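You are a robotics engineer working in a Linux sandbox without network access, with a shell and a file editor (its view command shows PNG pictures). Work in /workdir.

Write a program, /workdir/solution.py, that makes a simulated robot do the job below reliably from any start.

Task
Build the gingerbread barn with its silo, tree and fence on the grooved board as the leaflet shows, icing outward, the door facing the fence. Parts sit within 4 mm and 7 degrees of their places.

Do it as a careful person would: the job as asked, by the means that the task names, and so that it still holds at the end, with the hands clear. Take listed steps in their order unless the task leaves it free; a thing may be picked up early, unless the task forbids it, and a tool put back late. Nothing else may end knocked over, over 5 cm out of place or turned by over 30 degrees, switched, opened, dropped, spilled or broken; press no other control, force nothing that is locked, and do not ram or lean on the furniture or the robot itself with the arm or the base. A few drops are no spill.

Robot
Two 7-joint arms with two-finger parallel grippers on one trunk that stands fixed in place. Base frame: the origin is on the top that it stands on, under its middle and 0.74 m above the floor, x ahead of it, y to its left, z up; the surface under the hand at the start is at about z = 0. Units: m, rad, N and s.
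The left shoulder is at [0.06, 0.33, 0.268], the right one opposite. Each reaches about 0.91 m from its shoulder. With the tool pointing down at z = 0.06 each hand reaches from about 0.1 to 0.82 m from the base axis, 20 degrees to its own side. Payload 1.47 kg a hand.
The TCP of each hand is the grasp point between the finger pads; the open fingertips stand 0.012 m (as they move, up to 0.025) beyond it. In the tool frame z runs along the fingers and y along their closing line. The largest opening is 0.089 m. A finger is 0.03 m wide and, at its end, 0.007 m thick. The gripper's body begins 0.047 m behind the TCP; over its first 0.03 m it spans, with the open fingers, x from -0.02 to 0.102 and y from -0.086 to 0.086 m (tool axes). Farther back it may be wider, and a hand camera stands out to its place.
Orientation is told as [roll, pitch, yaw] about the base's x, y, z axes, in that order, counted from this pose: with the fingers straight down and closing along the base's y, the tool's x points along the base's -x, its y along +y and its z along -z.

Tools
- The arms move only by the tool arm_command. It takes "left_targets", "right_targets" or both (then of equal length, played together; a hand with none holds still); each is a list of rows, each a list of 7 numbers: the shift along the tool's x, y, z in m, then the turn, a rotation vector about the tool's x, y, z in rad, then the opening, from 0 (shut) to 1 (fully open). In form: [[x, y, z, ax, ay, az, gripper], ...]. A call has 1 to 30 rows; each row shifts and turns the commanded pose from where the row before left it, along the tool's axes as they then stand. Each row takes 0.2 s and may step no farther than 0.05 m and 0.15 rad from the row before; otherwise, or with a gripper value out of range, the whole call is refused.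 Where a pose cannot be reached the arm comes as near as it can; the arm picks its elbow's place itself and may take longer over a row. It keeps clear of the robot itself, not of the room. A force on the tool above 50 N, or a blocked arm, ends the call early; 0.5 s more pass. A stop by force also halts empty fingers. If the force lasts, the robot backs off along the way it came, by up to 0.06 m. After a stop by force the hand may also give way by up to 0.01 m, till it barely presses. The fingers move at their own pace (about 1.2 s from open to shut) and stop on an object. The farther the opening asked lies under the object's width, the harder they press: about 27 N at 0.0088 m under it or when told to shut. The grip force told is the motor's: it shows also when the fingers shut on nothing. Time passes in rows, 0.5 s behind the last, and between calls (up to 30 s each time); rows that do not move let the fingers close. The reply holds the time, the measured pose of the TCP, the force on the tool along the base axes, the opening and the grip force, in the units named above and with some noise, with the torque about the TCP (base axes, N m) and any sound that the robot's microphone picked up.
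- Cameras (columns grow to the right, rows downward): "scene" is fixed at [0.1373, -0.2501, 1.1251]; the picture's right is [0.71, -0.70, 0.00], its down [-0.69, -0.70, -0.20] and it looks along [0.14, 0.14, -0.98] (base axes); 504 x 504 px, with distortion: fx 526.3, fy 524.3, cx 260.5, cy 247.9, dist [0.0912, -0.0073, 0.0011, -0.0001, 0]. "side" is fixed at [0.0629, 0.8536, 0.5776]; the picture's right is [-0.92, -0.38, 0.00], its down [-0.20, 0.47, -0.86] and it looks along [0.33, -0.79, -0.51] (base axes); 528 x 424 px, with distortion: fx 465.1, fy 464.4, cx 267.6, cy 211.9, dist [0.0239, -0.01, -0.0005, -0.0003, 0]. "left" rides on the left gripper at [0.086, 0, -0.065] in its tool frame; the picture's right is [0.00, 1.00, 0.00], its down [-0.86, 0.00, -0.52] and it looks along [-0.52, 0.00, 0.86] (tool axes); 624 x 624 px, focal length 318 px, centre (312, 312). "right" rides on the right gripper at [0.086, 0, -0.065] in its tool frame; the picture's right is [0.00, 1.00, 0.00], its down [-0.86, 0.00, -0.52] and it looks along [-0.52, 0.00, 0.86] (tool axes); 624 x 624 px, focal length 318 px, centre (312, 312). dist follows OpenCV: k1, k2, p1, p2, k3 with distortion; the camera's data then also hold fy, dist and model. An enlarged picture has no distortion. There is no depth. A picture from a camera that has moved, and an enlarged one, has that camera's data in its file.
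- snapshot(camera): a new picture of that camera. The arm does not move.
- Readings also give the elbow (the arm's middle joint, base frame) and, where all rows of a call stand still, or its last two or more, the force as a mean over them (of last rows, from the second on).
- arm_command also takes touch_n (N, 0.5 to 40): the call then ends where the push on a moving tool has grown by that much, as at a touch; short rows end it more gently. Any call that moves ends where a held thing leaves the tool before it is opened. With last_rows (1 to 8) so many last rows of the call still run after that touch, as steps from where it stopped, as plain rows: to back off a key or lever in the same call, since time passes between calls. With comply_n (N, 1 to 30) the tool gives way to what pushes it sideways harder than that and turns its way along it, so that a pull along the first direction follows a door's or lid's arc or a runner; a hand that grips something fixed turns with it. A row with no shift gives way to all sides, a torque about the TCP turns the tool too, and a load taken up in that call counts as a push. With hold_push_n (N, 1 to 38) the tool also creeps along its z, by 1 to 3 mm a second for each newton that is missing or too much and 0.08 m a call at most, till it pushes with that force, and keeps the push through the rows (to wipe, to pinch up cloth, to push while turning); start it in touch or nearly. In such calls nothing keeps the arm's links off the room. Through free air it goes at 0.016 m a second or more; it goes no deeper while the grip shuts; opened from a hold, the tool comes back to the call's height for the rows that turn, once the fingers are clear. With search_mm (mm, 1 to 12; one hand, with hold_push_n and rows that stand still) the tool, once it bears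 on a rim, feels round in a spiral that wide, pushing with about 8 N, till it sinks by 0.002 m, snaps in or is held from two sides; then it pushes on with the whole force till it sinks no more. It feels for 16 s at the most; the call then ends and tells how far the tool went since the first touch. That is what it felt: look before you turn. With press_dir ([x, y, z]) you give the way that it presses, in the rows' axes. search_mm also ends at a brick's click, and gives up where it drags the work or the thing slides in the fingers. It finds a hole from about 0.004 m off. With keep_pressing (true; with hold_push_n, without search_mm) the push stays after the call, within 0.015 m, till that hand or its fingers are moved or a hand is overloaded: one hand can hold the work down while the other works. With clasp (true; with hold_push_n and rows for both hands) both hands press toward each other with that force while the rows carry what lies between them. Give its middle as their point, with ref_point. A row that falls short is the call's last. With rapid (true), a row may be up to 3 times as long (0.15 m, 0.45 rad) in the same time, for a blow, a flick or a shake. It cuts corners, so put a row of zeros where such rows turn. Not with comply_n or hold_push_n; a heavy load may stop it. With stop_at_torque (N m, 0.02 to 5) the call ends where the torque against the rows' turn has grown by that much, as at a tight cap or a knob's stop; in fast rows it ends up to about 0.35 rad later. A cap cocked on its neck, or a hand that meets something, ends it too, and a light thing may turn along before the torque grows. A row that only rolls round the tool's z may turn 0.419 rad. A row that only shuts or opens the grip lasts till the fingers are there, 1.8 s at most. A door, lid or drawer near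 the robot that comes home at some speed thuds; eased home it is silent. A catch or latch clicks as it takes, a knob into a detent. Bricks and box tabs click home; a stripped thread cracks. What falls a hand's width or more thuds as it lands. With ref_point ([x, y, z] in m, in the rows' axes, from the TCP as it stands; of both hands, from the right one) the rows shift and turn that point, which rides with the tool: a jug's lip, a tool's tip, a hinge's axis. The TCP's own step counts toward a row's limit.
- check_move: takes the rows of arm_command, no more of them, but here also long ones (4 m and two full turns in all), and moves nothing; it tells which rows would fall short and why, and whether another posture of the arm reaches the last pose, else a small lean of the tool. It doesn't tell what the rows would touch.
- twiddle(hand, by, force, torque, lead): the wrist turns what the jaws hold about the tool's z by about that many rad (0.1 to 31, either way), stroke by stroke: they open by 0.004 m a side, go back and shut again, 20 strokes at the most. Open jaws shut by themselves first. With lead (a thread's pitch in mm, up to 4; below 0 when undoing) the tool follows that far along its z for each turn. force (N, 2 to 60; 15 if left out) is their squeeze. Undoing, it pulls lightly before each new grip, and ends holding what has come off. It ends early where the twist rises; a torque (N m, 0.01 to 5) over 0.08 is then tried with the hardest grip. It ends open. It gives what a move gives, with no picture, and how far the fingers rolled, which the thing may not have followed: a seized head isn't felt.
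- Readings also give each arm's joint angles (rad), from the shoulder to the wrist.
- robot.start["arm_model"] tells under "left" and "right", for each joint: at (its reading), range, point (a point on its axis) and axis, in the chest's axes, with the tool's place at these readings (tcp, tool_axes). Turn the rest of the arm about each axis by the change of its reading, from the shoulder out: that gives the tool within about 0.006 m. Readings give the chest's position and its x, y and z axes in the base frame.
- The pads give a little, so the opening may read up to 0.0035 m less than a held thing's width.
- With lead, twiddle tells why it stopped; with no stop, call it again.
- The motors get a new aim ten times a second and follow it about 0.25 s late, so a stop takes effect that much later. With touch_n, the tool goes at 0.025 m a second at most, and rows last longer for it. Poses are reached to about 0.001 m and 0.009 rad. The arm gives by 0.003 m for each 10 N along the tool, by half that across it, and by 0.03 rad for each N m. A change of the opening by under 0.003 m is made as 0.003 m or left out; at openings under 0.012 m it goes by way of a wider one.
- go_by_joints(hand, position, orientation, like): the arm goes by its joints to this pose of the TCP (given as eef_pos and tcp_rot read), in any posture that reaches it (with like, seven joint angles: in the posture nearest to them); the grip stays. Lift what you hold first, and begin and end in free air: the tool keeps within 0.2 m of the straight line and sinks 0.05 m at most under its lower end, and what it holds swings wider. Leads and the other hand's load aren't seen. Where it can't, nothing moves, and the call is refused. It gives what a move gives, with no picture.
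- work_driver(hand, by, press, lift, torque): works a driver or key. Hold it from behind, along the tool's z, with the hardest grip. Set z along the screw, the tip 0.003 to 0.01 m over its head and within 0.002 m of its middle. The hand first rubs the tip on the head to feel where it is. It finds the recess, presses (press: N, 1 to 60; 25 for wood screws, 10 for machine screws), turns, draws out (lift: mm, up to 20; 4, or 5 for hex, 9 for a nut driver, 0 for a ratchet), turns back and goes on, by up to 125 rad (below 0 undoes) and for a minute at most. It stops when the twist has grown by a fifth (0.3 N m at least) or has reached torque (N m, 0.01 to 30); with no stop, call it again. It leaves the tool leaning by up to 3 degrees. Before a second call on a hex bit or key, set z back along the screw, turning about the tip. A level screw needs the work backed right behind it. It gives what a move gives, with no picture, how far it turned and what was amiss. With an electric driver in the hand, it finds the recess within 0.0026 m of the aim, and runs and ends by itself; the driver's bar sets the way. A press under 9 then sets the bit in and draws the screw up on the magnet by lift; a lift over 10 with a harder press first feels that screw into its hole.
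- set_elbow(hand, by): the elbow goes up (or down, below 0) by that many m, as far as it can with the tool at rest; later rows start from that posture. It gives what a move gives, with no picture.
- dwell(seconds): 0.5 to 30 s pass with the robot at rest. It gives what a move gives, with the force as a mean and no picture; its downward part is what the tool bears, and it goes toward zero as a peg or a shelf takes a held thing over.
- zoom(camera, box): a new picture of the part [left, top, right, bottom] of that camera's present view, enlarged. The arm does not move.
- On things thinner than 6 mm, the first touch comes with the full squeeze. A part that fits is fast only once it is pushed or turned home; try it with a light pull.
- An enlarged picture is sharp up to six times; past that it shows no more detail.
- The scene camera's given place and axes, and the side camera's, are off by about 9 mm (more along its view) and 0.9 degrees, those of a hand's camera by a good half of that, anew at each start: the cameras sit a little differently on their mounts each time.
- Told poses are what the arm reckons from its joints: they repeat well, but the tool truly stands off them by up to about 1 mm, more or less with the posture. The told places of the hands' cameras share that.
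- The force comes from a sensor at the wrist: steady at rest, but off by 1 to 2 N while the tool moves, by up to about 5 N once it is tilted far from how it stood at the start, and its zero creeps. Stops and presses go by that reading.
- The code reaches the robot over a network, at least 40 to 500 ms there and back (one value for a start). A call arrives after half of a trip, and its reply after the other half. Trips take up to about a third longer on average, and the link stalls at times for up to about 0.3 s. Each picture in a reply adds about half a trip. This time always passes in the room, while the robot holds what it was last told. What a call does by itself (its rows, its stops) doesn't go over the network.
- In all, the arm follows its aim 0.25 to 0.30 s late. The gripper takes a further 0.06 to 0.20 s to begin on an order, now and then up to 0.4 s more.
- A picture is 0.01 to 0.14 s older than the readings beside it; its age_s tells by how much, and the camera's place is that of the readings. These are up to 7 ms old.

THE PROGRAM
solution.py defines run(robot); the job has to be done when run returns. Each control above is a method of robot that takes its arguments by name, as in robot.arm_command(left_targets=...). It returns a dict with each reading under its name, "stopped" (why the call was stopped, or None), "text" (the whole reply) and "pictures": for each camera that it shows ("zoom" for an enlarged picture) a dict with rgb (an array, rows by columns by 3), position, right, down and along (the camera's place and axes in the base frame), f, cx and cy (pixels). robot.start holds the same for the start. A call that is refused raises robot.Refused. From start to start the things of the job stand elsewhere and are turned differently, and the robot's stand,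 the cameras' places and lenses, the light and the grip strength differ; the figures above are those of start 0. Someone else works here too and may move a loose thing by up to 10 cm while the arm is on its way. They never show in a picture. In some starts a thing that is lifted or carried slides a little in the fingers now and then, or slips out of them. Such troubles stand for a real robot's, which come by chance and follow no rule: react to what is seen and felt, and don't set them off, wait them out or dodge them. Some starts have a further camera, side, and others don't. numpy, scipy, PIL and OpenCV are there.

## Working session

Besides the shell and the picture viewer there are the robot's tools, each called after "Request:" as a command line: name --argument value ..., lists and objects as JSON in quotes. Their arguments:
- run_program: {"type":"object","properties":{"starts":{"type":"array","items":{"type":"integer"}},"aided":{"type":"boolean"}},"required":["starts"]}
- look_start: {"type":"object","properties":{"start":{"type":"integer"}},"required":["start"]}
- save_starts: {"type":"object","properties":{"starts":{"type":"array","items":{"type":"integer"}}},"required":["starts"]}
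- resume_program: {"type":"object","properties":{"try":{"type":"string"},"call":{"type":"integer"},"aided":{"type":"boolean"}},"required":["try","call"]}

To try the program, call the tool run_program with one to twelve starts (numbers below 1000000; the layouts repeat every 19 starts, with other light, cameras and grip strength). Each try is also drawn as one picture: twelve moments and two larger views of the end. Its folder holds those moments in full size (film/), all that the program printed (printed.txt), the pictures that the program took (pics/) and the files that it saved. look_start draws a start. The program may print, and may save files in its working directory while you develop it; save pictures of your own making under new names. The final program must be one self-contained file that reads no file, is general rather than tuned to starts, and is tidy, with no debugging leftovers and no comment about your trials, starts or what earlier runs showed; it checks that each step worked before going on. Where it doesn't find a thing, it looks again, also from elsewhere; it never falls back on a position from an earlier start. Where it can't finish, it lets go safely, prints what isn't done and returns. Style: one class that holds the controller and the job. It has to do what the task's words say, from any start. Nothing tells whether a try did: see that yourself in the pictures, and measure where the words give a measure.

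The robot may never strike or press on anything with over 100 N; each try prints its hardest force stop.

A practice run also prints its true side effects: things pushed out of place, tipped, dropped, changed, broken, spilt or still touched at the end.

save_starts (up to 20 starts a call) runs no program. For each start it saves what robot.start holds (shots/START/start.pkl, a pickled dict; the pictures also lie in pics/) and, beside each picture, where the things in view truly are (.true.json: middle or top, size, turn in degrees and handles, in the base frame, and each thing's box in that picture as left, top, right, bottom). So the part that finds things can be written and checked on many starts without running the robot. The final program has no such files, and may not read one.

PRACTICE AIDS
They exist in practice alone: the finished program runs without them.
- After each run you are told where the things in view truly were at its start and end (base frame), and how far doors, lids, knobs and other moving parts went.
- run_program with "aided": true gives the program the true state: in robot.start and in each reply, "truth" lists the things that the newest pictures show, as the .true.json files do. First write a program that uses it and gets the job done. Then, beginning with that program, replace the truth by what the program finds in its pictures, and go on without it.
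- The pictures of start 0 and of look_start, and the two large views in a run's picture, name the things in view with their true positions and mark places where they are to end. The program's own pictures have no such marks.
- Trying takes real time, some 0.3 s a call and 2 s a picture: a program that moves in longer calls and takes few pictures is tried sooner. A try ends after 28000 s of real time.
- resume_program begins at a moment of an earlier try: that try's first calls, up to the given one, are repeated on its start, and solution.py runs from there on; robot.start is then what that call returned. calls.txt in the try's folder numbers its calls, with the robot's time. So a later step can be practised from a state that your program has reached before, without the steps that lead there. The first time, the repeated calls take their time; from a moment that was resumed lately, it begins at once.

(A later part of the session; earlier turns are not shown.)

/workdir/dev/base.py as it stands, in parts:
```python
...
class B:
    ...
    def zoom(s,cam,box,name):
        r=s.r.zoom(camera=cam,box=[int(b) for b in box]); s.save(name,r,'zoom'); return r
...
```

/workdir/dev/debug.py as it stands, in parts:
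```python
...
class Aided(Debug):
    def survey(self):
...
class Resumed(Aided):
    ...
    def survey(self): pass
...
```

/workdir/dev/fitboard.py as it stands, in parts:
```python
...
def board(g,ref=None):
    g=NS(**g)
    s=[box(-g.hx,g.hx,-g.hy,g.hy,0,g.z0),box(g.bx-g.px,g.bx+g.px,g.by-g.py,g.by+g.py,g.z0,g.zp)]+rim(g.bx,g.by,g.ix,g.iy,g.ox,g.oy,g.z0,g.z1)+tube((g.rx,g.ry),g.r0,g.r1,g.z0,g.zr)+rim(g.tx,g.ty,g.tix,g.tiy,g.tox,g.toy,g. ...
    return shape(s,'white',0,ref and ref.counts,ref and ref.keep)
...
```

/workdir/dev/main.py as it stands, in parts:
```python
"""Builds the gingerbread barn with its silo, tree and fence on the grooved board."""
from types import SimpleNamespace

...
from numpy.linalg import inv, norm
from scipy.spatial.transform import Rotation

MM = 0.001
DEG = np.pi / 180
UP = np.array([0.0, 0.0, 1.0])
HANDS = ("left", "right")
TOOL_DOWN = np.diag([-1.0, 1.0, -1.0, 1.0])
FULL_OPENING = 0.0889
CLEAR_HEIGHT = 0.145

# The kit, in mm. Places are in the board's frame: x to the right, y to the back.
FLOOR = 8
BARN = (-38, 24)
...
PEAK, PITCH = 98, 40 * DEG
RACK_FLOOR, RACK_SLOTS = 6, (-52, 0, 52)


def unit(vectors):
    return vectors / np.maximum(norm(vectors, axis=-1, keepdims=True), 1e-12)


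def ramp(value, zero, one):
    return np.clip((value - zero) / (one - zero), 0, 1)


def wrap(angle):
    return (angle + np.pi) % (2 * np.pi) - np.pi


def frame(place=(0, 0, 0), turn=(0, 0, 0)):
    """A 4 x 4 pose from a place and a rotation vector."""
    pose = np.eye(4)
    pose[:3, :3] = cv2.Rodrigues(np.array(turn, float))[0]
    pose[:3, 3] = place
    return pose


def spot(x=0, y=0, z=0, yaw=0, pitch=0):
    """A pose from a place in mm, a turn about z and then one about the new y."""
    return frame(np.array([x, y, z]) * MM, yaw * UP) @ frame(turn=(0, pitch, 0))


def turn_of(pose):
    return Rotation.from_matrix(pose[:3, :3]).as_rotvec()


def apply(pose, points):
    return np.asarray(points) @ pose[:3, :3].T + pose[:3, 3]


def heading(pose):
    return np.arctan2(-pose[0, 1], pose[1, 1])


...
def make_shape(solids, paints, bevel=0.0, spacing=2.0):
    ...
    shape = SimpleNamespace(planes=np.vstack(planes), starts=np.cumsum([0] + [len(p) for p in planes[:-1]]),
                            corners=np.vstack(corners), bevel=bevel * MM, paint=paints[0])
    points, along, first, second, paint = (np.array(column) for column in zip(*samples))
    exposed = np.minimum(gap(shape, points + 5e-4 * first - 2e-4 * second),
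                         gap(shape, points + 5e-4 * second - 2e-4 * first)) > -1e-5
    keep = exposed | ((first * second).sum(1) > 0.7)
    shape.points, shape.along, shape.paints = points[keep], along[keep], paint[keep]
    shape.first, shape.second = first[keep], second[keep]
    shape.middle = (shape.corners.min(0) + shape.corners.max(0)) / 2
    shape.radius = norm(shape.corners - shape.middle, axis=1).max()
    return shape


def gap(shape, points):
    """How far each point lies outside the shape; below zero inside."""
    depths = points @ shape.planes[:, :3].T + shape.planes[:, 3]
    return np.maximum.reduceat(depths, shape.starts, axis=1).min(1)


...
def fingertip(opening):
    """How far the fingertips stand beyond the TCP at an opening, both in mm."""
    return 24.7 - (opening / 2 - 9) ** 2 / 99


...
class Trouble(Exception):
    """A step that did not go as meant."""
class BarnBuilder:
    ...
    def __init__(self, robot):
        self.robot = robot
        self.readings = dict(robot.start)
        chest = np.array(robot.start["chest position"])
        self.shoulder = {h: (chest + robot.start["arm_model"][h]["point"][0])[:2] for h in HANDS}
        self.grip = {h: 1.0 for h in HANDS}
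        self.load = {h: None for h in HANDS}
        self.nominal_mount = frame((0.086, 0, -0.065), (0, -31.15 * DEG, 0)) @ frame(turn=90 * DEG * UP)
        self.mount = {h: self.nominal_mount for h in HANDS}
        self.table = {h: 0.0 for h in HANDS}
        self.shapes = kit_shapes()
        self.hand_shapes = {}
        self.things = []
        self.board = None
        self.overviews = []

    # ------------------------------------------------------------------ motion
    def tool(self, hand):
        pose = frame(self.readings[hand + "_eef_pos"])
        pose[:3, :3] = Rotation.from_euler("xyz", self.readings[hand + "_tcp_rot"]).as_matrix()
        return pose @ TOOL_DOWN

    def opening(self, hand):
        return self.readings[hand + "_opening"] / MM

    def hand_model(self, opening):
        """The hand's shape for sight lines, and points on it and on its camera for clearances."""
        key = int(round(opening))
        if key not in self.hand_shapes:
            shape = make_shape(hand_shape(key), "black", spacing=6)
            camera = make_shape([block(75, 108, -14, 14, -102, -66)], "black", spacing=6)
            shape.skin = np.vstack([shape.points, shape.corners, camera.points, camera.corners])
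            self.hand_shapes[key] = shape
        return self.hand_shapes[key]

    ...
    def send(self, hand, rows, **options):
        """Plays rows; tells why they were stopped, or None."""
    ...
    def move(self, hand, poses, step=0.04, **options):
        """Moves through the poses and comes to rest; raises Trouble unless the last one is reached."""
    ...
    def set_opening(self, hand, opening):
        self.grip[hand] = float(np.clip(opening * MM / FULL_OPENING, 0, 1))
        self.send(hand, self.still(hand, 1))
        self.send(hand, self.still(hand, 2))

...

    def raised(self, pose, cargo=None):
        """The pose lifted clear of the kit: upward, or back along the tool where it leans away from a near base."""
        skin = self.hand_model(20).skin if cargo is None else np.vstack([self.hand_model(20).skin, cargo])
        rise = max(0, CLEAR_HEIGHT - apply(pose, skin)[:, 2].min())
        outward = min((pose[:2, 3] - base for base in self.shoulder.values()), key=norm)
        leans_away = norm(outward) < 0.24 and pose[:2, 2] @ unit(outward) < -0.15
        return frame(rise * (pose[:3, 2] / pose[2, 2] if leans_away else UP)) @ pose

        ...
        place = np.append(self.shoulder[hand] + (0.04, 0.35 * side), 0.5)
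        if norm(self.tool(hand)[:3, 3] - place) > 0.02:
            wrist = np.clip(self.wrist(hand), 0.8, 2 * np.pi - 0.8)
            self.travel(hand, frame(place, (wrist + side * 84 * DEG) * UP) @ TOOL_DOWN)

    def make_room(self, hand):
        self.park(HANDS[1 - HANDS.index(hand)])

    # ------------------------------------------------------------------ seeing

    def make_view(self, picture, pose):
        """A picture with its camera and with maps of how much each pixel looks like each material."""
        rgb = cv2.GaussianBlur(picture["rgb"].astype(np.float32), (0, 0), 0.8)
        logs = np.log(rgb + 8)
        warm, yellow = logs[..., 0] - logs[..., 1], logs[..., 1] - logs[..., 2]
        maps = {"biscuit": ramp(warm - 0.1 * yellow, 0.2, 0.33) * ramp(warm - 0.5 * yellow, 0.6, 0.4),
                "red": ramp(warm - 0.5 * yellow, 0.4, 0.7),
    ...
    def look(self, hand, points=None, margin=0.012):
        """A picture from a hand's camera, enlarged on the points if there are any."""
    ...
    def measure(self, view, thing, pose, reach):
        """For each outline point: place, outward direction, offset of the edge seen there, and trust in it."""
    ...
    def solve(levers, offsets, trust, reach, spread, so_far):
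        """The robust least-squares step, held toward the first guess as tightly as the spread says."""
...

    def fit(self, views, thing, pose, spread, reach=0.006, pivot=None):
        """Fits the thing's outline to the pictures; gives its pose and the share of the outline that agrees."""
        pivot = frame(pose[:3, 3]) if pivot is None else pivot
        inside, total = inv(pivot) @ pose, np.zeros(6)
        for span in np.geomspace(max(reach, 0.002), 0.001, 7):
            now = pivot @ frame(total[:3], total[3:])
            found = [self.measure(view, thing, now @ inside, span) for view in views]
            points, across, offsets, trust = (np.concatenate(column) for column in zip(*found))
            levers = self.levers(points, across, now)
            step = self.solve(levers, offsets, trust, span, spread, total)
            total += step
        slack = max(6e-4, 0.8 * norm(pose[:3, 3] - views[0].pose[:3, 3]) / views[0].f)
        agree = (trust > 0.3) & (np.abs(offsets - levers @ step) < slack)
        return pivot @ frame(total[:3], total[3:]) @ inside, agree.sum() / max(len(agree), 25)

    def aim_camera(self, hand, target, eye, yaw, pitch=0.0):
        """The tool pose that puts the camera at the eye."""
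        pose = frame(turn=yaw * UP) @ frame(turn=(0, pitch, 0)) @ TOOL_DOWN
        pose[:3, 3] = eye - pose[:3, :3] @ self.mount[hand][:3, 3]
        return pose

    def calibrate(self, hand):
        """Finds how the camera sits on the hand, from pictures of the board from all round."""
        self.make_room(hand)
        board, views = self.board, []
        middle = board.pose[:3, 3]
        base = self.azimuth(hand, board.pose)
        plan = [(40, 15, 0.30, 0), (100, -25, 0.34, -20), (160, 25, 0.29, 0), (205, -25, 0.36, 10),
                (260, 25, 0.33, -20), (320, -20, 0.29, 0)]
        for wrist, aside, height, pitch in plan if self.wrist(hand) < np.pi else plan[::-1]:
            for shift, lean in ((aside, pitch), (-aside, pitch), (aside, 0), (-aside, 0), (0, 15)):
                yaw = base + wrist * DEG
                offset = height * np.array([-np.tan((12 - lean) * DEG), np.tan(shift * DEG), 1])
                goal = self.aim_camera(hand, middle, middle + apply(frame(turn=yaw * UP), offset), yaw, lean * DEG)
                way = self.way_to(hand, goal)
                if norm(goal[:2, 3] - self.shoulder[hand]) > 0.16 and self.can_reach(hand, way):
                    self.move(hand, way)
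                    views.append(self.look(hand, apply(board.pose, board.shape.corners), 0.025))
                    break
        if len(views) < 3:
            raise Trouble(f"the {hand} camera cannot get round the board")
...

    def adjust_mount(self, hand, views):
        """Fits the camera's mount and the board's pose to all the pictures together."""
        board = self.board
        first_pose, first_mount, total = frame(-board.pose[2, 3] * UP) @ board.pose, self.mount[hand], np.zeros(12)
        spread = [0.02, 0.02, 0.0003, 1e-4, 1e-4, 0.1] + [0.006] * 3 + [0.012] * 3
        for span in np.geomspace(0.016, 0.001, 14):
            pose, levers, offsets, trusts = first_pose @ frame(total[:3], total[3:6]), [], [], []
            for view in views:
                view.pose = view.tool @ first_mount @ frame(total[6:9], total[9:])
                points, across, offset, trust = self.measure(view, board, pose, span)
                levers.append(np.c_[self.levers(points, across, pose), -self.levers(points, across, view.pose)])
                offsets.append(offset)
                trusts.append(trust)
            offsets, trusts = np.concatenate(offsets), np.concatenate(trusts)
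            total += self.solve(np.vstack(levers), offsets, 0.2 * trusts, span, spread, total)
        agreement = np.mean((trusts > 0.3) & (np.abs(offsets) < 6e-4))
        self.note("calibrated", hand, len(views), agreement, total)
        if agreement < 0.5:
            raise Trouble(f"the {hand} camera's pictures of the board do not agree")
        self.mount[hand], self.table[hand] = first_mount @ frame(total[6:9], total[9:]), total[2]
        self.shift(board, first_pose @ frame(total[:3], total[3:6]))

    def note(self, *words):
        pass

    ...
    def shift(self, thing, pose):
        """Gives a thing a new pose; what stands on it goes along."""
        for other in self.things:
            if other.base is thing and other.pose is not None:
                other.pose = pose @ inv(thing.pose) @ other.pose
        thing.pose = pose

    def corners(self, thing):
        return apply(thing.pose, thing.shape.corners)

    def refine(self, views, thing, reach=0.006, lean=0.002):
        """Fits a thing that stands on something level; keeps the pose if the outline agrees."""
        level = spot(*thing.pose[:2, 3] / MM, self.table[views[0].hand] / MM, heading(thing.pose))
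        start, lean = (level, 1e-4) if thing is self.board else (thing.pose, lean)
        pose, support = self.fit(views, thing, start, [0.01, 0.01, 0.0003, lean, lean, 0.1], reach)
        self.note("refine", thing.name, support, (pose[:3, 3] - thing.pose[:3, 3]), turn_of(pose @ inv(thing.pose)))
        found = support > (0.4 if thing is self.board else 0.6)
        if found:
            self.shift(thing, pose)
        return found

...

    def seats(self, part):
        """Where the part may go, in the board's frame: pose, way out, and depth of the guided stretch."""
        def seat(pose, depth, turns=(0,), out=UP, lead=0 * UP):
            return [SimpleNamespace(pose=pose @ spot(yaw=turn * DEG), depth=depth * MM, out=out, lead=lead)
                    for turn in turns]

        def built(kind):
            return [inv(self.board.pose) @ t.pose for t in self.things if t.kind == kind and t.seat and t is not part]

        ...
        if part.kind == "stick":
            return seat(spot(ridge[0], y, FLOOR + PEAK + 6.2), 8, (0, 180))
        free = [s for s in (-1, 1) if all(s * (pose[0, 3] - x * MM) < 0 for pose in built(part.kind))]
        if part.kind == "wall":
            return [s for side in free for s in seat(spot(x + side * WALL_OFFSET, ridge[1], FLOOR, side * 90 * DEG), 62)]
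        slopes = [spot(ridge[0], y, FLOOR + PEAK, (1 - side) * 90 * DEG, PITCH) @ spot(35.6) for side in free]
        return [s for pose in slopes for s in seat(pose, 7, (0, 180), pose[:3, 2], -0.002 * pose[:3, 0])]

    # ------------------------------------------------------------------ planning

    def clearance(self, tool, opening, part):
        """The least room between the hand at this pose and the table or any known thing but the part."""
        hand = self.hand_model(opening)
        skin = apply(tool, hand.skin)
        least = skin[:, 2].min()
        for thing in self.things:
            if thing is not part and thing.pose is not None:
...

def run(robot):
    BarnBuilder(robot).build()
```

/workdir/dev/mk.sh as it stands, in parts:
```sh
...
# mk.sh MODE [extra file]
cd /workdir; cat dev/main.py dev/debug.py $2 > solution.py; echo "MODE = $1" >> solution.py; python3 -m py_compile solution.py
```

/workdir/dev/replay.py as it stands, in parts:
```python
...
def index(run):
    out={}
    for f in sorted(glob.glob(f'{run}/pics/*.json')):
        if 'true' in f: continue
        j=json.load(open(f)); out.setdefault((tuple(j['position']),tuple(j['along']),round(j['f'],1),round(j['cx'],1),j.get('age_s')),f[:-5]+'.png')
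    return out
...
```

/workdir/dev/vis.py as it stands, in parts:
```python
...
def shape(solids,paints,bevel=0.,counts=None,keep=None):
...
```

View /tmp/m.png

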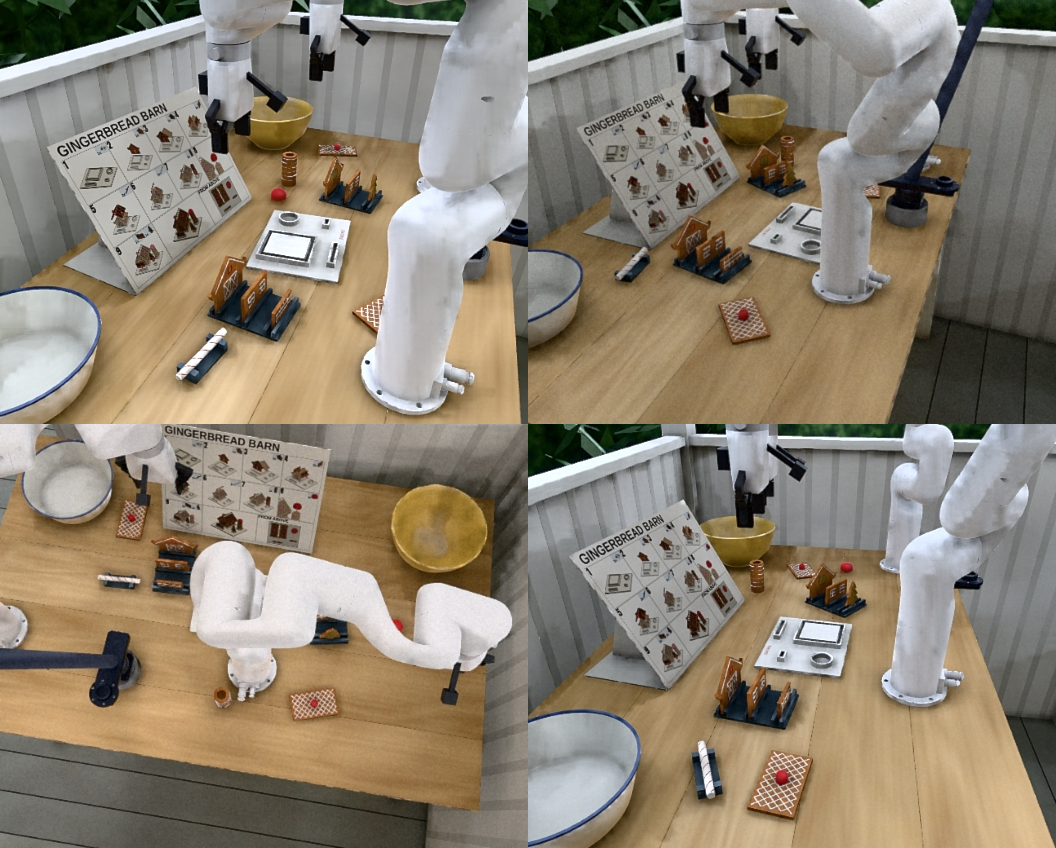

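```bash
cd /workdir && cp dev/main.py dev/main_v1.py && python3 - <<'E'
s=open('dev/main.py').read()
def sub(a,b,new):
    """replace from marker a up to (not including) marker b"""
    global s
    i=s.index(a); j=s.index(b,i+1)
    s=s[:i]+new+s[j:]
s=s.replace('''CLEAR_HEIGHT = 0.145
''','''CLEAR_HEIGHT = 0.145
MAP_ORIGIN, MAP_SIZE, MAP_CELL = np.array([-0.2, -0.9]), (100, 180), 0.01
LOOKOUTS = ((-55, 0.30, 55), (-45, 0.44, 215), (-10, 0.42, 180), (40, 0.38, 200), (45, 0.28, 315), (84, 0.36, 180))
''')
s=s.replace('''RACK_FLOOR, RACK_SLOTS = 6, (-52, 0, 52)
''','''RACK_FLOOR, RACK_SLOTS = 6, (-52, 0, 52)
ORDER = ("window gable", "door gable", "wall", "roof", "stick", "silo", "dome", "fence", "tree")
PLATES = ("gable", "wall", "tree")
''')
s=s.replace('''        self.overviews = []
''','''        self.heights = np.zeros(MAP_SIZE)
''')
sub('    def raised(self','    # ------------------------------------------------------------------ seeing','''    def post(self, hand, azimuth, radius, height, wrist):
        """A pose with the fingers down, by the arm's azimuth toward its own side and the wrist's angle."""
        swing = frame((*self.shoulder[hand], height), azimuth * (1 if hand == "left" else -1) * UP)
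        return swing @ frame((radius, 0, 0), wrist * UP) @ TOOL_DOWN

    def headroom(self, points):
        """How far the lowest of the points stays above whatever stands about besides the kit."""
        cells = np.clip(np.round((points[:, :2] - MAP_ORIGIN) / MAP_CELL), 0, np.array(MAP_SIZE) - 1).astype(int)
        heights = self.heights[cells[:, 0], cells[:, 1]]
        return np.where(heights > 0, points[:, 2] - heights, 1).min()

    def raised(self, pose, skin):
        """The pose lifted clear of the kit: upward, or back along the tool where it leans away from a near base."""
        rise = max(0, CLEAR_HEIGHT - apply(pose, skin)[:, 2].min())
        outward = min((pose[:2, 3] - base for base in self.shoulder.values()), key=norm)
        leans_away = norm(outward) < 0.24 and pose[:2, 2] @ unit(outward) < -0.15
        return frame(rise * (pose[:3, 2] / pose[2, 2] if leans_away else UP)) @ pose

    def route(self, hand, start, goal, wrist, cargo=None):
        """Poses up, across and down, round the arm's own base and the way that the wrist can turn."""
        skin = self.hand_model(40).skin if cargo is None else np.vstack([self.hand_model(40).skin, cargo])
        ends = [self.raised(pose, skin) for pose in (start, goal)]
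        wanted = (heading(goal) - self.azimuth(hand, ends[1])) % (2 * np.pi)
        choices = [w for w in wanted + 2 * np.pi * np.array([-1, 0, 1]) if -0.2 < w < 2 * np.pi + 0.2]
        final = min(choices, key=lambda w: abs(w - wrist))
        first = wrist + wrap(self.azimuth(hand, start) - self.azimuth(hand, ends[0]))
        yaws = (first + self.azimuth(hand, ends[0]), final + self.azimuth(hand, ends[1]))
        tilts = [frame(turn=-yaw * UP) @ frame(turn=turn_of(pose)) for yaw, pose in zip(yaws, ends)]
        radii = [norm(pose[:2, 3] - self.shoulder[hand]) for pose in ends]
        heights = [pose[2, 3] for pose in ends]
        poses = [ends[0]]
        for t in np.linspace(0, 1, 9)[1:]:
            outward = (1 - t) * ends[0][:2, 3] + t * ends[1][:2, 3] - self.shoulder[hand]
            least = min(0.28, radii[0] + 0.8 * t, radii[1] + 0.8 * (1 - t))
            climb = min(1, 2 * t) if heights[1] > heights[0] else max(0, 2 * t - 1)
            place = np.append(self.shoulder[hand] + unit(outward) * max(norm(outward), least),
                              (1 - climb) * heights[0] + climb * heights[1])
            share = np.clip(t * 1.6 - 0.3, 0, 1) if min(radii) < 0.25 else t
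            lean = tilts[0] @ frame(turn=share * turn_of(inv(tilts[0]) @ tilts[1]))
            poses.append(frame(place, (yaws[0] + share * (yaws[1] - yaws[0])) * UP) @ lean)
        rises = np.array([max(0, 0.025 - self.headroom(apply(pose, skin))) for pose in poses])
        rises = maximum_filter1d(rises, 3)
        return [frame(rise * UP) @ pose for rise, pose in zip(rises, poses)] + [goal], final

    def can_reach(self, hand, poses):
        try:
            reply = self.robot.check_move(**{hand + "_targets": self.rows(hand, poses, 4, 4)})
        except self.robot.Refused:
            return False
        return "fall short" not in reply["text"]

    def cargo(self, hand):
        load = self.load[hand]
        return None if load is None else apply(load.held, load.shape.corners)

    def way_to(self, hand, goal):
        """A way to the goal that the arm can follow, straight or with the wrist turned in the open; or None."""
        start, wrist, cargo = self.tool(hand), self.wrist(hand), self.cargo(hand)
        direct, final = self.route(hand, start, goal, wrist, cargo)
        wrists = np.linspace(*np.clip([wrist, final], 0.3, 2 * np.pi - 0.3), 5)
        turning = [self.post(hand, -15 * DEG, 0.3, 0.36, w) for w in wrists]
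        detour = (self.route(hand, start, turning[0], wrist, cargo)[0] + turning
                  + self.route(hand, turning[-1], goal, wrists[-1], cargo)[0])
        return next((way for way in (direct, detour) if self.can_reach(hand, way)), None)

    def travel(self, hand, goal):
        way = self.way_to(hand, goal)
        if way is None:
            raise Trouble(f"the {hand} hand finds no way")
        self.move(hand, way)

    def park(self, hand):
        """Swings the arm out to its own side, high above everything."""
        goal = self.post(hand, 84 * DEG, 0.4, 0.48, np.clip(self.wrist(hand), 0.8, 2 * np.pi - 0.8))
        if norm(self.tool(hand)[:3, 3] - goal[:3, 3]) > 0.02:
            self.travel(hand, goal)

    def make_room(self, hand):
        self.park(HANDS[1 - HANDS.index(hand)])

''')
s=s.replace("from scipy.spatial.transform","from scipy.ndimage import maximum_filter1d\nfrom scipy.spatial.transform")
sub('    def fit(self','    def adjust_mount','''    def fit(self, views, thing, pose, spread, reach=0.006, pivot=None):
        """Fits the thing's outline to the pictures; gives its pose and the share of the outline that agrees.

        The spread tells how far the pivot may shift and turn, and how much the thing may be squashed along its y.
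        """
        pivot = pose if pivot is None else pivot
        inside, total = inv(pivot) @ pose, np.zeros(7)
        for span in np.geomspace(max(reach, 0.002), 0.001, 7):
            now = pivot @ frame(total[:3], total[3:6])
            squashed = now @ np.diag([1, 1 + np.clip(total[6], -0.3, 0.3), 1, 1]) @ inside
            found = [self.measure(view, thing, squashed, span) for view in views]
            points, across, offsets, trust = (np.concatenate(column) for column in zip(*found))
            levers = np.c_[self.levers(points, across, now), (across @ now[:3, 1]) * apply(inv(now), points)[:, 1]]
            step = self.solve(levers, offsets, trust, span, spread, total)
            total += step
        slack = max(6e-4, 0.8 * norm(pose[:3, 3] - views[0].pose[:3, 3]) / views[0].f)
        agree = (trust > 0.3) & (np.abs(offsets - levers @ step) < slack)
        return pivot @ frame(total[:3], total[3:6]) @ inside, agree.sum() / max(len(agree), 25)

    def visit(self, hand, thing, stands, distance):
        """Takes a picture of the thing from the first stand that is free; a stand is heading, bearing and slant."""
        middle = apply(thing.pose, thing.shape.middle)
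        for yaw, bearing, slant in stands:
            eye = middle + distance * apply(spot(yaw=bearing, pitch=slant), UP)
            pose = spot(yaw=yaw, pitch=-max(0, slant - 30 * DEG)) @ TOOL_DOWN
            pose[:3, 3] = eye - pose[:3, :3] @ self.mount[hand][:3, 3]
            free = self.strain(hand, pose) < 50 and self.headroom(apply(pose, self.hand_model(40).skin)) > 0.02
            way = self.way_to(hand, pose) if free else None
            if way:
                self.move(hand, way)
                return self.look(hand, self.corners(thing), 0.025)
        return None

    def calibrate(self, hand):
        """Finds how the camera sits on the hand, from pictures of the board from all round."""
        self.make_room(hand)
        base, views = self.azimuth(hand, self.board.pose), []
        plan = [(40, 50, 0.32), (100, -40, 0.40), (160, 60, 0.33), (205, -70, 0.39), (260, 40, 0.38), (320, -60, 0.33)]
        for wrist, aside, distance in plan if self.wrist(hand) < np.pi else plan[::-1]:
            stands = [(base + wrist * DEG, base + (wrist + 180 + turn) * DEG, slant * DEG)
                      for slant in (28, 15) for turn in (aside, -aside, 0)]
            views.append(self.visit(hand, self.board, stands, distance))
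        views = [view for view in views if view]
        if len(views) < 3:
            raise Trouble(f"the {hand} camera cannot get round the board")
        self.adjust_mount(hand, views)

''')
sub('    def refine(self','    def seats(self','''    def refine(self, views, thing, reach=0.006):
        """Fits a thing near where it is thought to be; keeps the pose if the outline agrees."""
        start, lean, give = thing.pose, 0.002, 1e-4
        if thing.base is None:
            start = spot(*thing.pose[:2, 3] / MM, self.table[views[0].hand] / MM, heading(thing.pose))
        elif thing.kind in PLATES:
            lean, give = 0.02, 0.1
        pose, support = self.fit(views, thing, start, [0.01, 0.01, 0.0003, lean, 0.002, 0.1, give], reach)
        self.note("refine", thing.name, support, (pose[:3, 3] - thing.pose[:3, 3]), turn_of(pose @ inv(thing.pose)))
        found = support > (0.4 if thing.kind in ("board", "rack", "rest") else 0.6)
        if found:
            self.shift(thing, pose if thing.base else spot(*pose[:3, 3] / MM, heading(pose)))
        return found

    def grasps(self, kind):
        """Ways to hold a kind of part: the tool in the part's frame, width, opening to come in with, and cost."""
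        all_round = range(0, 360, 30)
        tips, width, squeeze, spare, yaws, leans = {
            "gable": (62, 7, 4.2, 15, (0, 180), (20, 35, 50)),
            "wall": (32, 7, 4.2, 15, (0, 180), (20, 35)),
            "tree": (42, 7, 4.2, 15, (0, 180), (20, 35)),
            "fence": (17, 68, 4.6, 14, (90, 270), (12, 25)),
            "roof": (8.7, 20, 3.8, 16, all_round, (15, 28)),
            "stick": (-4, 12, 4, 14, (90, 270), (15,)),
            "silo": (54, 38, 4.2, 16, all_round, (15, 30, 45)),
            "dome": (7.8, 40, 5, 16, all_round, (15, 28)),
        }[kind]
        return [SimpleNamespace(width=width, squeeze=squeeze, opening=width + spare, cost=abs(lean) / 20,
                                pose=spot(z=tips + 0.1 * abs(lean), yaw=yaw * DEG, pitch=lean * DEG)
                                @ spot(-9.5 * np.sign(lean), z=fingertip(width)) @ TOOL_DOWN)
                for yaw in yaws for lean in (0, *leans, *np.negative(leans))]

''')
s=s.replace('''            return [SimpleNamespace(pose=pose @ spot(yaw=turn * DEG), depth=depth * MM, out=out, lead=lead)
                    for turn in turns]''','''            return [SimpleNamespace(base=self.board, pose=pose @ spot(yaw=turn * DEG), depth=depth * MM, out=out,
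                                    lead=lead) for turn in turns]''')
sub('    # ------------------------------------------------------------------ planning','def run(robot)','''    def stations(self, part):
        """Where the part can stand for a while: free slots of the racks, the rest, or free spots of the table."""
        if part.kind == "stick":
            places = [(t, spot(z=20)) for t in self.things if t.kind == "rest"]
        elif part.kind in PLATES + ("fence",):
            places = [(t, spot(0, y, RACK_FLOOR)) for t in self.things if t.kind == "rack" for y in RACK_SLOTS]
        else:
            places = [(None, spot(x, y)) for x in range(150, 460, 75) for y in range(-300, 301, 75)]
        stations = [SimpleNamespace(base=base, pose=pose @ spot(yaw=turn * DEG), depth=0.012 if base else 0.004,
                                    out=UP, lead=0 * UP) for base, pose in places for turn in (0, 180)]
        return [s for s in stations if self.room(part.shape, self.where(s), (part, s.base)) > 0.015]

    @staticmethod
    def where(seat):
        return seat.pose if seat.base is None else seat.base.pose @ seat.pose

    # ------------------------------------------------------------------ planning

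    def room(self, shape, pose, ignored):
        """The least room between a shape at this pose and the things about, but for the ignored ones."""
        skin = apply(pose, shape.skin)
        least = max(self.headroom(skin), 0.0015)
        for thing in self.things:
            if thing.pose is not None and not any(thing is other for other in ignored):
                local = apply(inv(thing.pose), skin)
                near = norm(local - thing.shape.middle, axis=1) < thing.shape.radius + 0.03
                if near.any():
                    edges = apply(inv(pose) @ thing.pose, thing.shape.points[::3])
                    least = min(least, gap(thing.shape, local[near]).min(), gap(shape, edges).min())
        return least

    def squeeze_cost(self, tool, opening, part, least):
        """A cost for how near the hand comes to the table and to anything but the part."""
        hand = self.hand_model(opening)
        skin = apply(tool, hand.skin)
        room = min(skin[:, 2].min(), self.room(hand, tool, (part,)))
        return 3 * ramp(room, 0.012, 0) + 12 * ramp(self.headroom(skin), 0.03, -0.09) + 100 * (room < least)

    def strain(self, hand, tool):
        """A rough cost for how awkward a pose is for an arm."""
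        wrist_place = apply(tool, (0, 0, -0.247))[:2]
        radius = norm(wrist_place - self.shoulder[hand])
        other = norm(wrist_place - self.shoulder[HANDS[1 - HANDS.index(hand)]])
        turn = abs(wrap(heading(tool) - self.azimuth(hand, tool)))
        return (3 * ramp(radius, 0.26, 0.2) + 3 * ramp(radius, 0.55, 0.8) + 2 * ramp(other, 0.24, 0.14)
                + 1.5 * ramp(turn, 0.6, 0) + 6 * (1 + tool[2, 2]) + 100 * (not 0.19 < radius < 0.76 or other < 0.12))

    def hover(self, goal, seat):
        axes = self.where(seat) @ inv(seat.pose)
        return frame(axes[:3, :3] @ seat.out * (seat.depth + 0.016)) @ goal

    def options(self, part, pose, seats):
        """Every hand, grasp and seat that may take the part from this pose, the easiest first."""
        options, cramped = [], {}
        for grasp in self.grasps(part.kind):
            take = pose @ grasp.pose
            cost = grasp.cost + self.squeeze_cost(take, grasp.opening, part, 0.001)
            for seat, hand in product(seats, HANDS) if cost < 50 else []:
                put = self.where(seat) @ grasp.pose
                wrists = [(heading(p) - self.azimuth(hand, p)) % (2 * np.pi) for p in (take, put)]
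                effort = self.strain(hand, take) + self.strain(hand, put) + 0.15 * abs(wrists[1] - wrists[0])
                key = tuple(np.round(put, 3).ravel())
                if effort < 50 and key not in cramped:
                    cramped[key] = self.squeeze_cost(put, grasp.width + 8, part, -0.004 * (part.kind == "stick"))
                options.append(SimpleNamespace(cost=cost + effort + cramped.get(key, 0), hand=hand, grasp=grasp,
                                               seat=seat, take=take, put=put))
        return sorted((o for o in options if o.cost < 50), key=lambda o: o.cost)

    def choose(self, part, options):
        """The first of the options that its arm can follow all the way, or None."""
        for hand in dict.fromkeys(o.hand for o in options):
            self.make_room(hand)
            for from_the_open in (False, True):
                if from_the_open:
                    self.travel(hand, self.post(hand, -15 * DEG, 0.3, 0.36, np.pi))
                for tried, option in enumerate([o for o in options if o.hand == hand][:30 if from_the_open else 4]):
                    there, wrist = self.route(hand, self.tool(hand), option.take, self.wrist(hand))
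                    cargo = apply(inv(option.grasp.pose), part.shape.corners)
                    onward, _ = self.route(hand, option.take, self.hover(option.put, option.seat), wrist, cargo)
                    if self.can_reach(hand, there + onward + [option.put]):
                        self.note("plan", part.name, hand, from_the_open, tried, option.cost, option.grasp.cost * 20)
                        return option
        return None

    def plan(self, part):
        """A way to bring the part to its seat, or else to a station from which its seat is easier to get to."""
        seats = self.seats(part)
        option = self.choose(part, self.options(part, part.pose, seats))
        if option is None:
            relays = []
            for station in self.stations(part):
                second = self.options(part, self.where(station), seats)
                moves_on = norm(self.where(station) - part.pose) > 0.03
                for first in self.options(part, part.pose, [station])[:4] if second and moves_on else []:
                    first.cost += second[0].cost
                    relays.append(first)
            option = self.choose(part, sorted(relays, key=lambda o: o.cost))
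        if option is None:
            raise Trouble(f"no hand can take the {part.name} to its place")
        return option

    # ------------------------------------------------------------------ handling

    def squeeze(self, hand, part, grasp):
        """Shuts the fingers gently on the part; grips anew where they came down on it too hard."""
        for last_try in (False, False, True):
            self.set_opening(hand, grasp.width - grasp.squeeze)
            force = self.readings[hand + "_grasp_force"]
            self.note("gripped", part.name, self.opening(hand), force)
            if force < 16 or last_try:
                break
            self.set_opening(hand, grasp.width + 8)
        if abs(self.opening(hand) - grasp.width) > 3 or force < 2:
            raise Trouble(f"the fingers missed the {part.name}")

    def pick(self, hand, part, grasp):
        """Looks at the part from just above it, grips it and makes sure that it is held."""
        self.grip[hand] = grasp.opening * MM / FULL_OPENING
        back = fingertip(grasp.opening) + 45 - apply(inv(grasp.pose), part.shape.corners)[:, 2].min() / MM
        above, views = part.pose @ grasp.pose @ spot(z=-back), []
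        self.travel(hand, above)
        for side in (-1, 1) if part.kind in PLATES else ():
            aside = frame(0.03 * UP) @ above @ spot(-50, 110 * side)
            way = [frame(0.03 * UP) @ above, aside]
            if not views and self.squeeze_cost(aside, grasp.opening, part, 0.02) < 1 and self.can_reach(hand, way):
                self.move(hand, way)
                views.append(self.look(hand, self.corners(part)))
                self.move(hand, [way[0], above])
        if not self.refine(views + [self.look(hand, self.corners(part))], part):
            raise Trouble(f"the {part.name} is not where it was")
        take = part.pose @ grasp.pose
        self.move(hand, [take @ spot(z=35 - back)])
        self.move(hand, [take], 0.005, touch_n=6)
        held = inv(self.tool(hand)) @ part.pose
        self.squeeze(hand, part, grasp)
        part.held, part.base, part.seat, part.pose = held, None, None, None
        self.load[hand] = part
        self.move(hand, [frame(0.02 * UP) @ self.tool(hand)], 0.01)

    def look_at_load(self, hand, seat):
        """Measures how the part lies in the fingers and, in the same picture, where its seat is."""
        part, target = self.load[hand], self.where(seat)
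        view = self.look(hand, np.vstack([apply(self.tool(hand), self.cargo(hand)), target[:3, 3]]), 0.01)
        pose, pads = view.tool @ part.held, view.tool @ spot(z=12)
        loose, support = self.fit([view], part, pose, [0.003, 0.0007, 0.003, 0.01, 0.06, 0.01, 0.1], 0.004, pads)
        self.note("in hand", part.name, support, (loose[:3, 3] - pose[:3, 3]) @ view.tool[:3, :3],
                  turn_of(loose @ inv(pose)) @ view.tool[:3, :3])
        if part.kind in PLATES:
            loose, support = self.fit([view], part, pose, [1e-5, 0.0007, 1e-5, 0.01, 1e-4, 0.01, 0.1], 0.003, pads)
        part.pose = loose if support > 0.6 else pose
        part.held = inv(view.tool) @ part.pose
        if seat.base is not None:
            pose, support = self.fit([view], seat.base, seat.base.pose, [0.001, 0.001] + [1e-5] * 3 + [0.003, 1e-4],
                                     0.002, frame(target[:3, 3]))
            self.note("near seat", support, (pose @ seat.pose)[:3, 3] - target[:3, 3])
            if support > 0.4:
                self.shift(seat.base, pose)

    def place(self, hand, seat):
        """Lines the held part up over its seat and lowers it till it bears on the bottom."""
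        part = self.load[hand]

        def over():
            return self.hover(self.where(seat) @ inv(part.held), seat)

        def level_goal(height, aside=(0, 0)):
            """The tool as it is turned now, with the part's foot that high over the seat."""
            pose = self.tool(hand)
            foot = apply(self.where(seat), (*aside, 0)) + lead * (height > 0.0025)
            pose[:3, 3] += foot + height * out - (pose @ part.held)[:3, 3]
            return pose

        axes = (self.where(seat) @ inv(seat.pose))[:3, :3]
        out, lead = axes @ seat.out, axes @ seat.lead
        self.travel(hand, over())
        if seat.base is not None and not self.refine([self.look(hand, self.corners(seat.base))], seat.base, 0.004):
            raise Trouble(f"the {seat.base.name} is not where it was")
        grid = [(i + j / 2, j * 0.87) for i in range(-3, 4) for j in range(-3, 4)]
        grid = np.array(sorted(grid, key=lambda p: np.hypot(p[0], 1.2 * p[1]))[:19]) * MM
        for tried, aside in enumerate(grid * (0.8 if part.kind == "silo" else 1.1)):
            if tried % 3 == 0:
                self.look_at_load(hand, seat)
                if norm(turn_of(over() @ inv(self.tool(hand))) * (0.3, 0.3, 1)) > 0.003:
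                    self.move(hand, [over() @ frame(turn=(0.03, 0, 0)), over()])
            self.move(hand, [level_goal(seat.depth + 0.005, aside)])
            stops = [(seat.depth + 0.002, 0.002), (seat.depth - 0.004, 0.0006), (0.016, 0.003), (0.0015, 0.001),
                     (-0.004, 0.001)]
            rows, last = [], self.tool(hand)
            for height, step in stops if seat.depth > 0.03 else stops[:2] + stops[3:]:
                rows += self.rows(hand, [level_goal(height, aside)], step, start=last)
                last = level_goal(height, aside)
            stopped = self.send(hand, rows, touch_n=2)
            height = (self.tool(hand)[:3, 3] - level_goal(0)[:3, 3]) @ out
            self.note("lowered", part.name, tried, bool(stopped), height * 1000, aside,
                      (self.tool(hand)[:3, 3] - level_goal(0)[:3, 3]) @ self.where(seat)[:3, :3])
            if height < 0.0035:
                part.pose, part.base = self.where(seat), seat.base
                part.seat = seat if seat.base is self.board else None
                return
            self.move(hand, [frame(out * (seat.depth + 0.012 - height)) @ self.tool(hand)])
        raise Trouble(f"the {part.name} does not go in")

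    def release(self, hand, grasp, seat):
        self.set_opening(hand, grasp.width + 8)
        self.load[hand] = None
        away = unit(self.hover(np.eye(4), seat)[:3, 3])
        self.move(hand, [frame(away * 0.07) @ self.tool(hand)], 0.015)

    def inspect(self, hand, part):
        """Measures a part in its seat; gives how far it is off, in m and rad."""
        view = self.look(hand, np.vstack([self.corners(part), apply(part.pose, [(0, 0, -0.02)])]), 0.02)
        self.refine([view], self.board, 0.002)
        give = 0.1 if part.kind in PLATES else 1e-4
        pose, support = self.fit([view], part, part.pose, [0.001, 0.001, 0.0005, 0.02, 0.005, 0.02, give], 0.004)
        error = inv(self.where(part.seat)) @ pose
        self.note("inspect", part.name, support, error[:3, 3], turn_of(error))
        if support > 0.5:
            part.pose = pose

    def install(self, part):
        for _ in range(3):
            option = self.plan(part)
            self.pick(option.hand, part, option.grasp)
            self.place(option.hand, option.seat)
            self.release(option.hand, option.grasp, option.seat)
            if part.seat:
                return self.inspect(option.hand, part)
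        raise Trouble(f"the {part.name} does not get to its place")

    def overview(self):
        """Pictures of the whole table: from both hands, high up and all round, and from the fixed camera."""
        views = []
        for hand in HANDS:
            self.grip[hand] = 0.2
            self.move(hand, [frame((0.47 - self.tool(hand)[2, 3]) * UP) @ self.tool(hand)])
        for hand in HANDS:
            self.make_room(hand)
            for azimuth, radius, wrist in LOOKOUTS:
                wrist = wrist if hand == "left" else 360 - wrist
                way = self.way_to(hand, self.post(hand, azimuth * DEG, radius, 0.47, wrist * DEG))
                if way:
                    self.move(hand, way)
                    views.append(self.look(hand))
        height, width = self.robot.start["pictures"]["scene"]["rgb"].shape[:2]
        picture = self.robot.zoom(camera="scene", box=[0, 0, width, height])["pictures"]["zoom"]
        pose = frame(picture["position"])
        pose[:3, :3] = np.c_[picture["right"], picture["down"], picture["along"]]
        return views + [self.make_view(picture, pose)]

    def build(self):
        self.survey()
        for hand in HANDS:
            self.calibrate(hand)
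        for name in ORDER:
            for part in [t for t in self.things if t.name == name]:
                self.install(part)
        for hand in HANDS:
            self.park(hand)


''')
s=s.replace("from types import SimpleNamespace","from itertools import product\nfrom types import SimpleNamespace")
s=s.replace('''    shape.middle = (shape''','''    shape.skin = np.vstack([shape.points, shape.corners])
    shape.middle = (shape''')
s=s.replace("shape.skin = np.vstack([shape.points, shape.corners, camera.points, camera.corners])","shape.skin = np.vstack([shape.skin, camera.skin])")
open('dev/main.py','w').write(s)
E
python3 -m py_compile dev/main.py; wc -l dev/main.py
```

```text
905 dev/main.py
```

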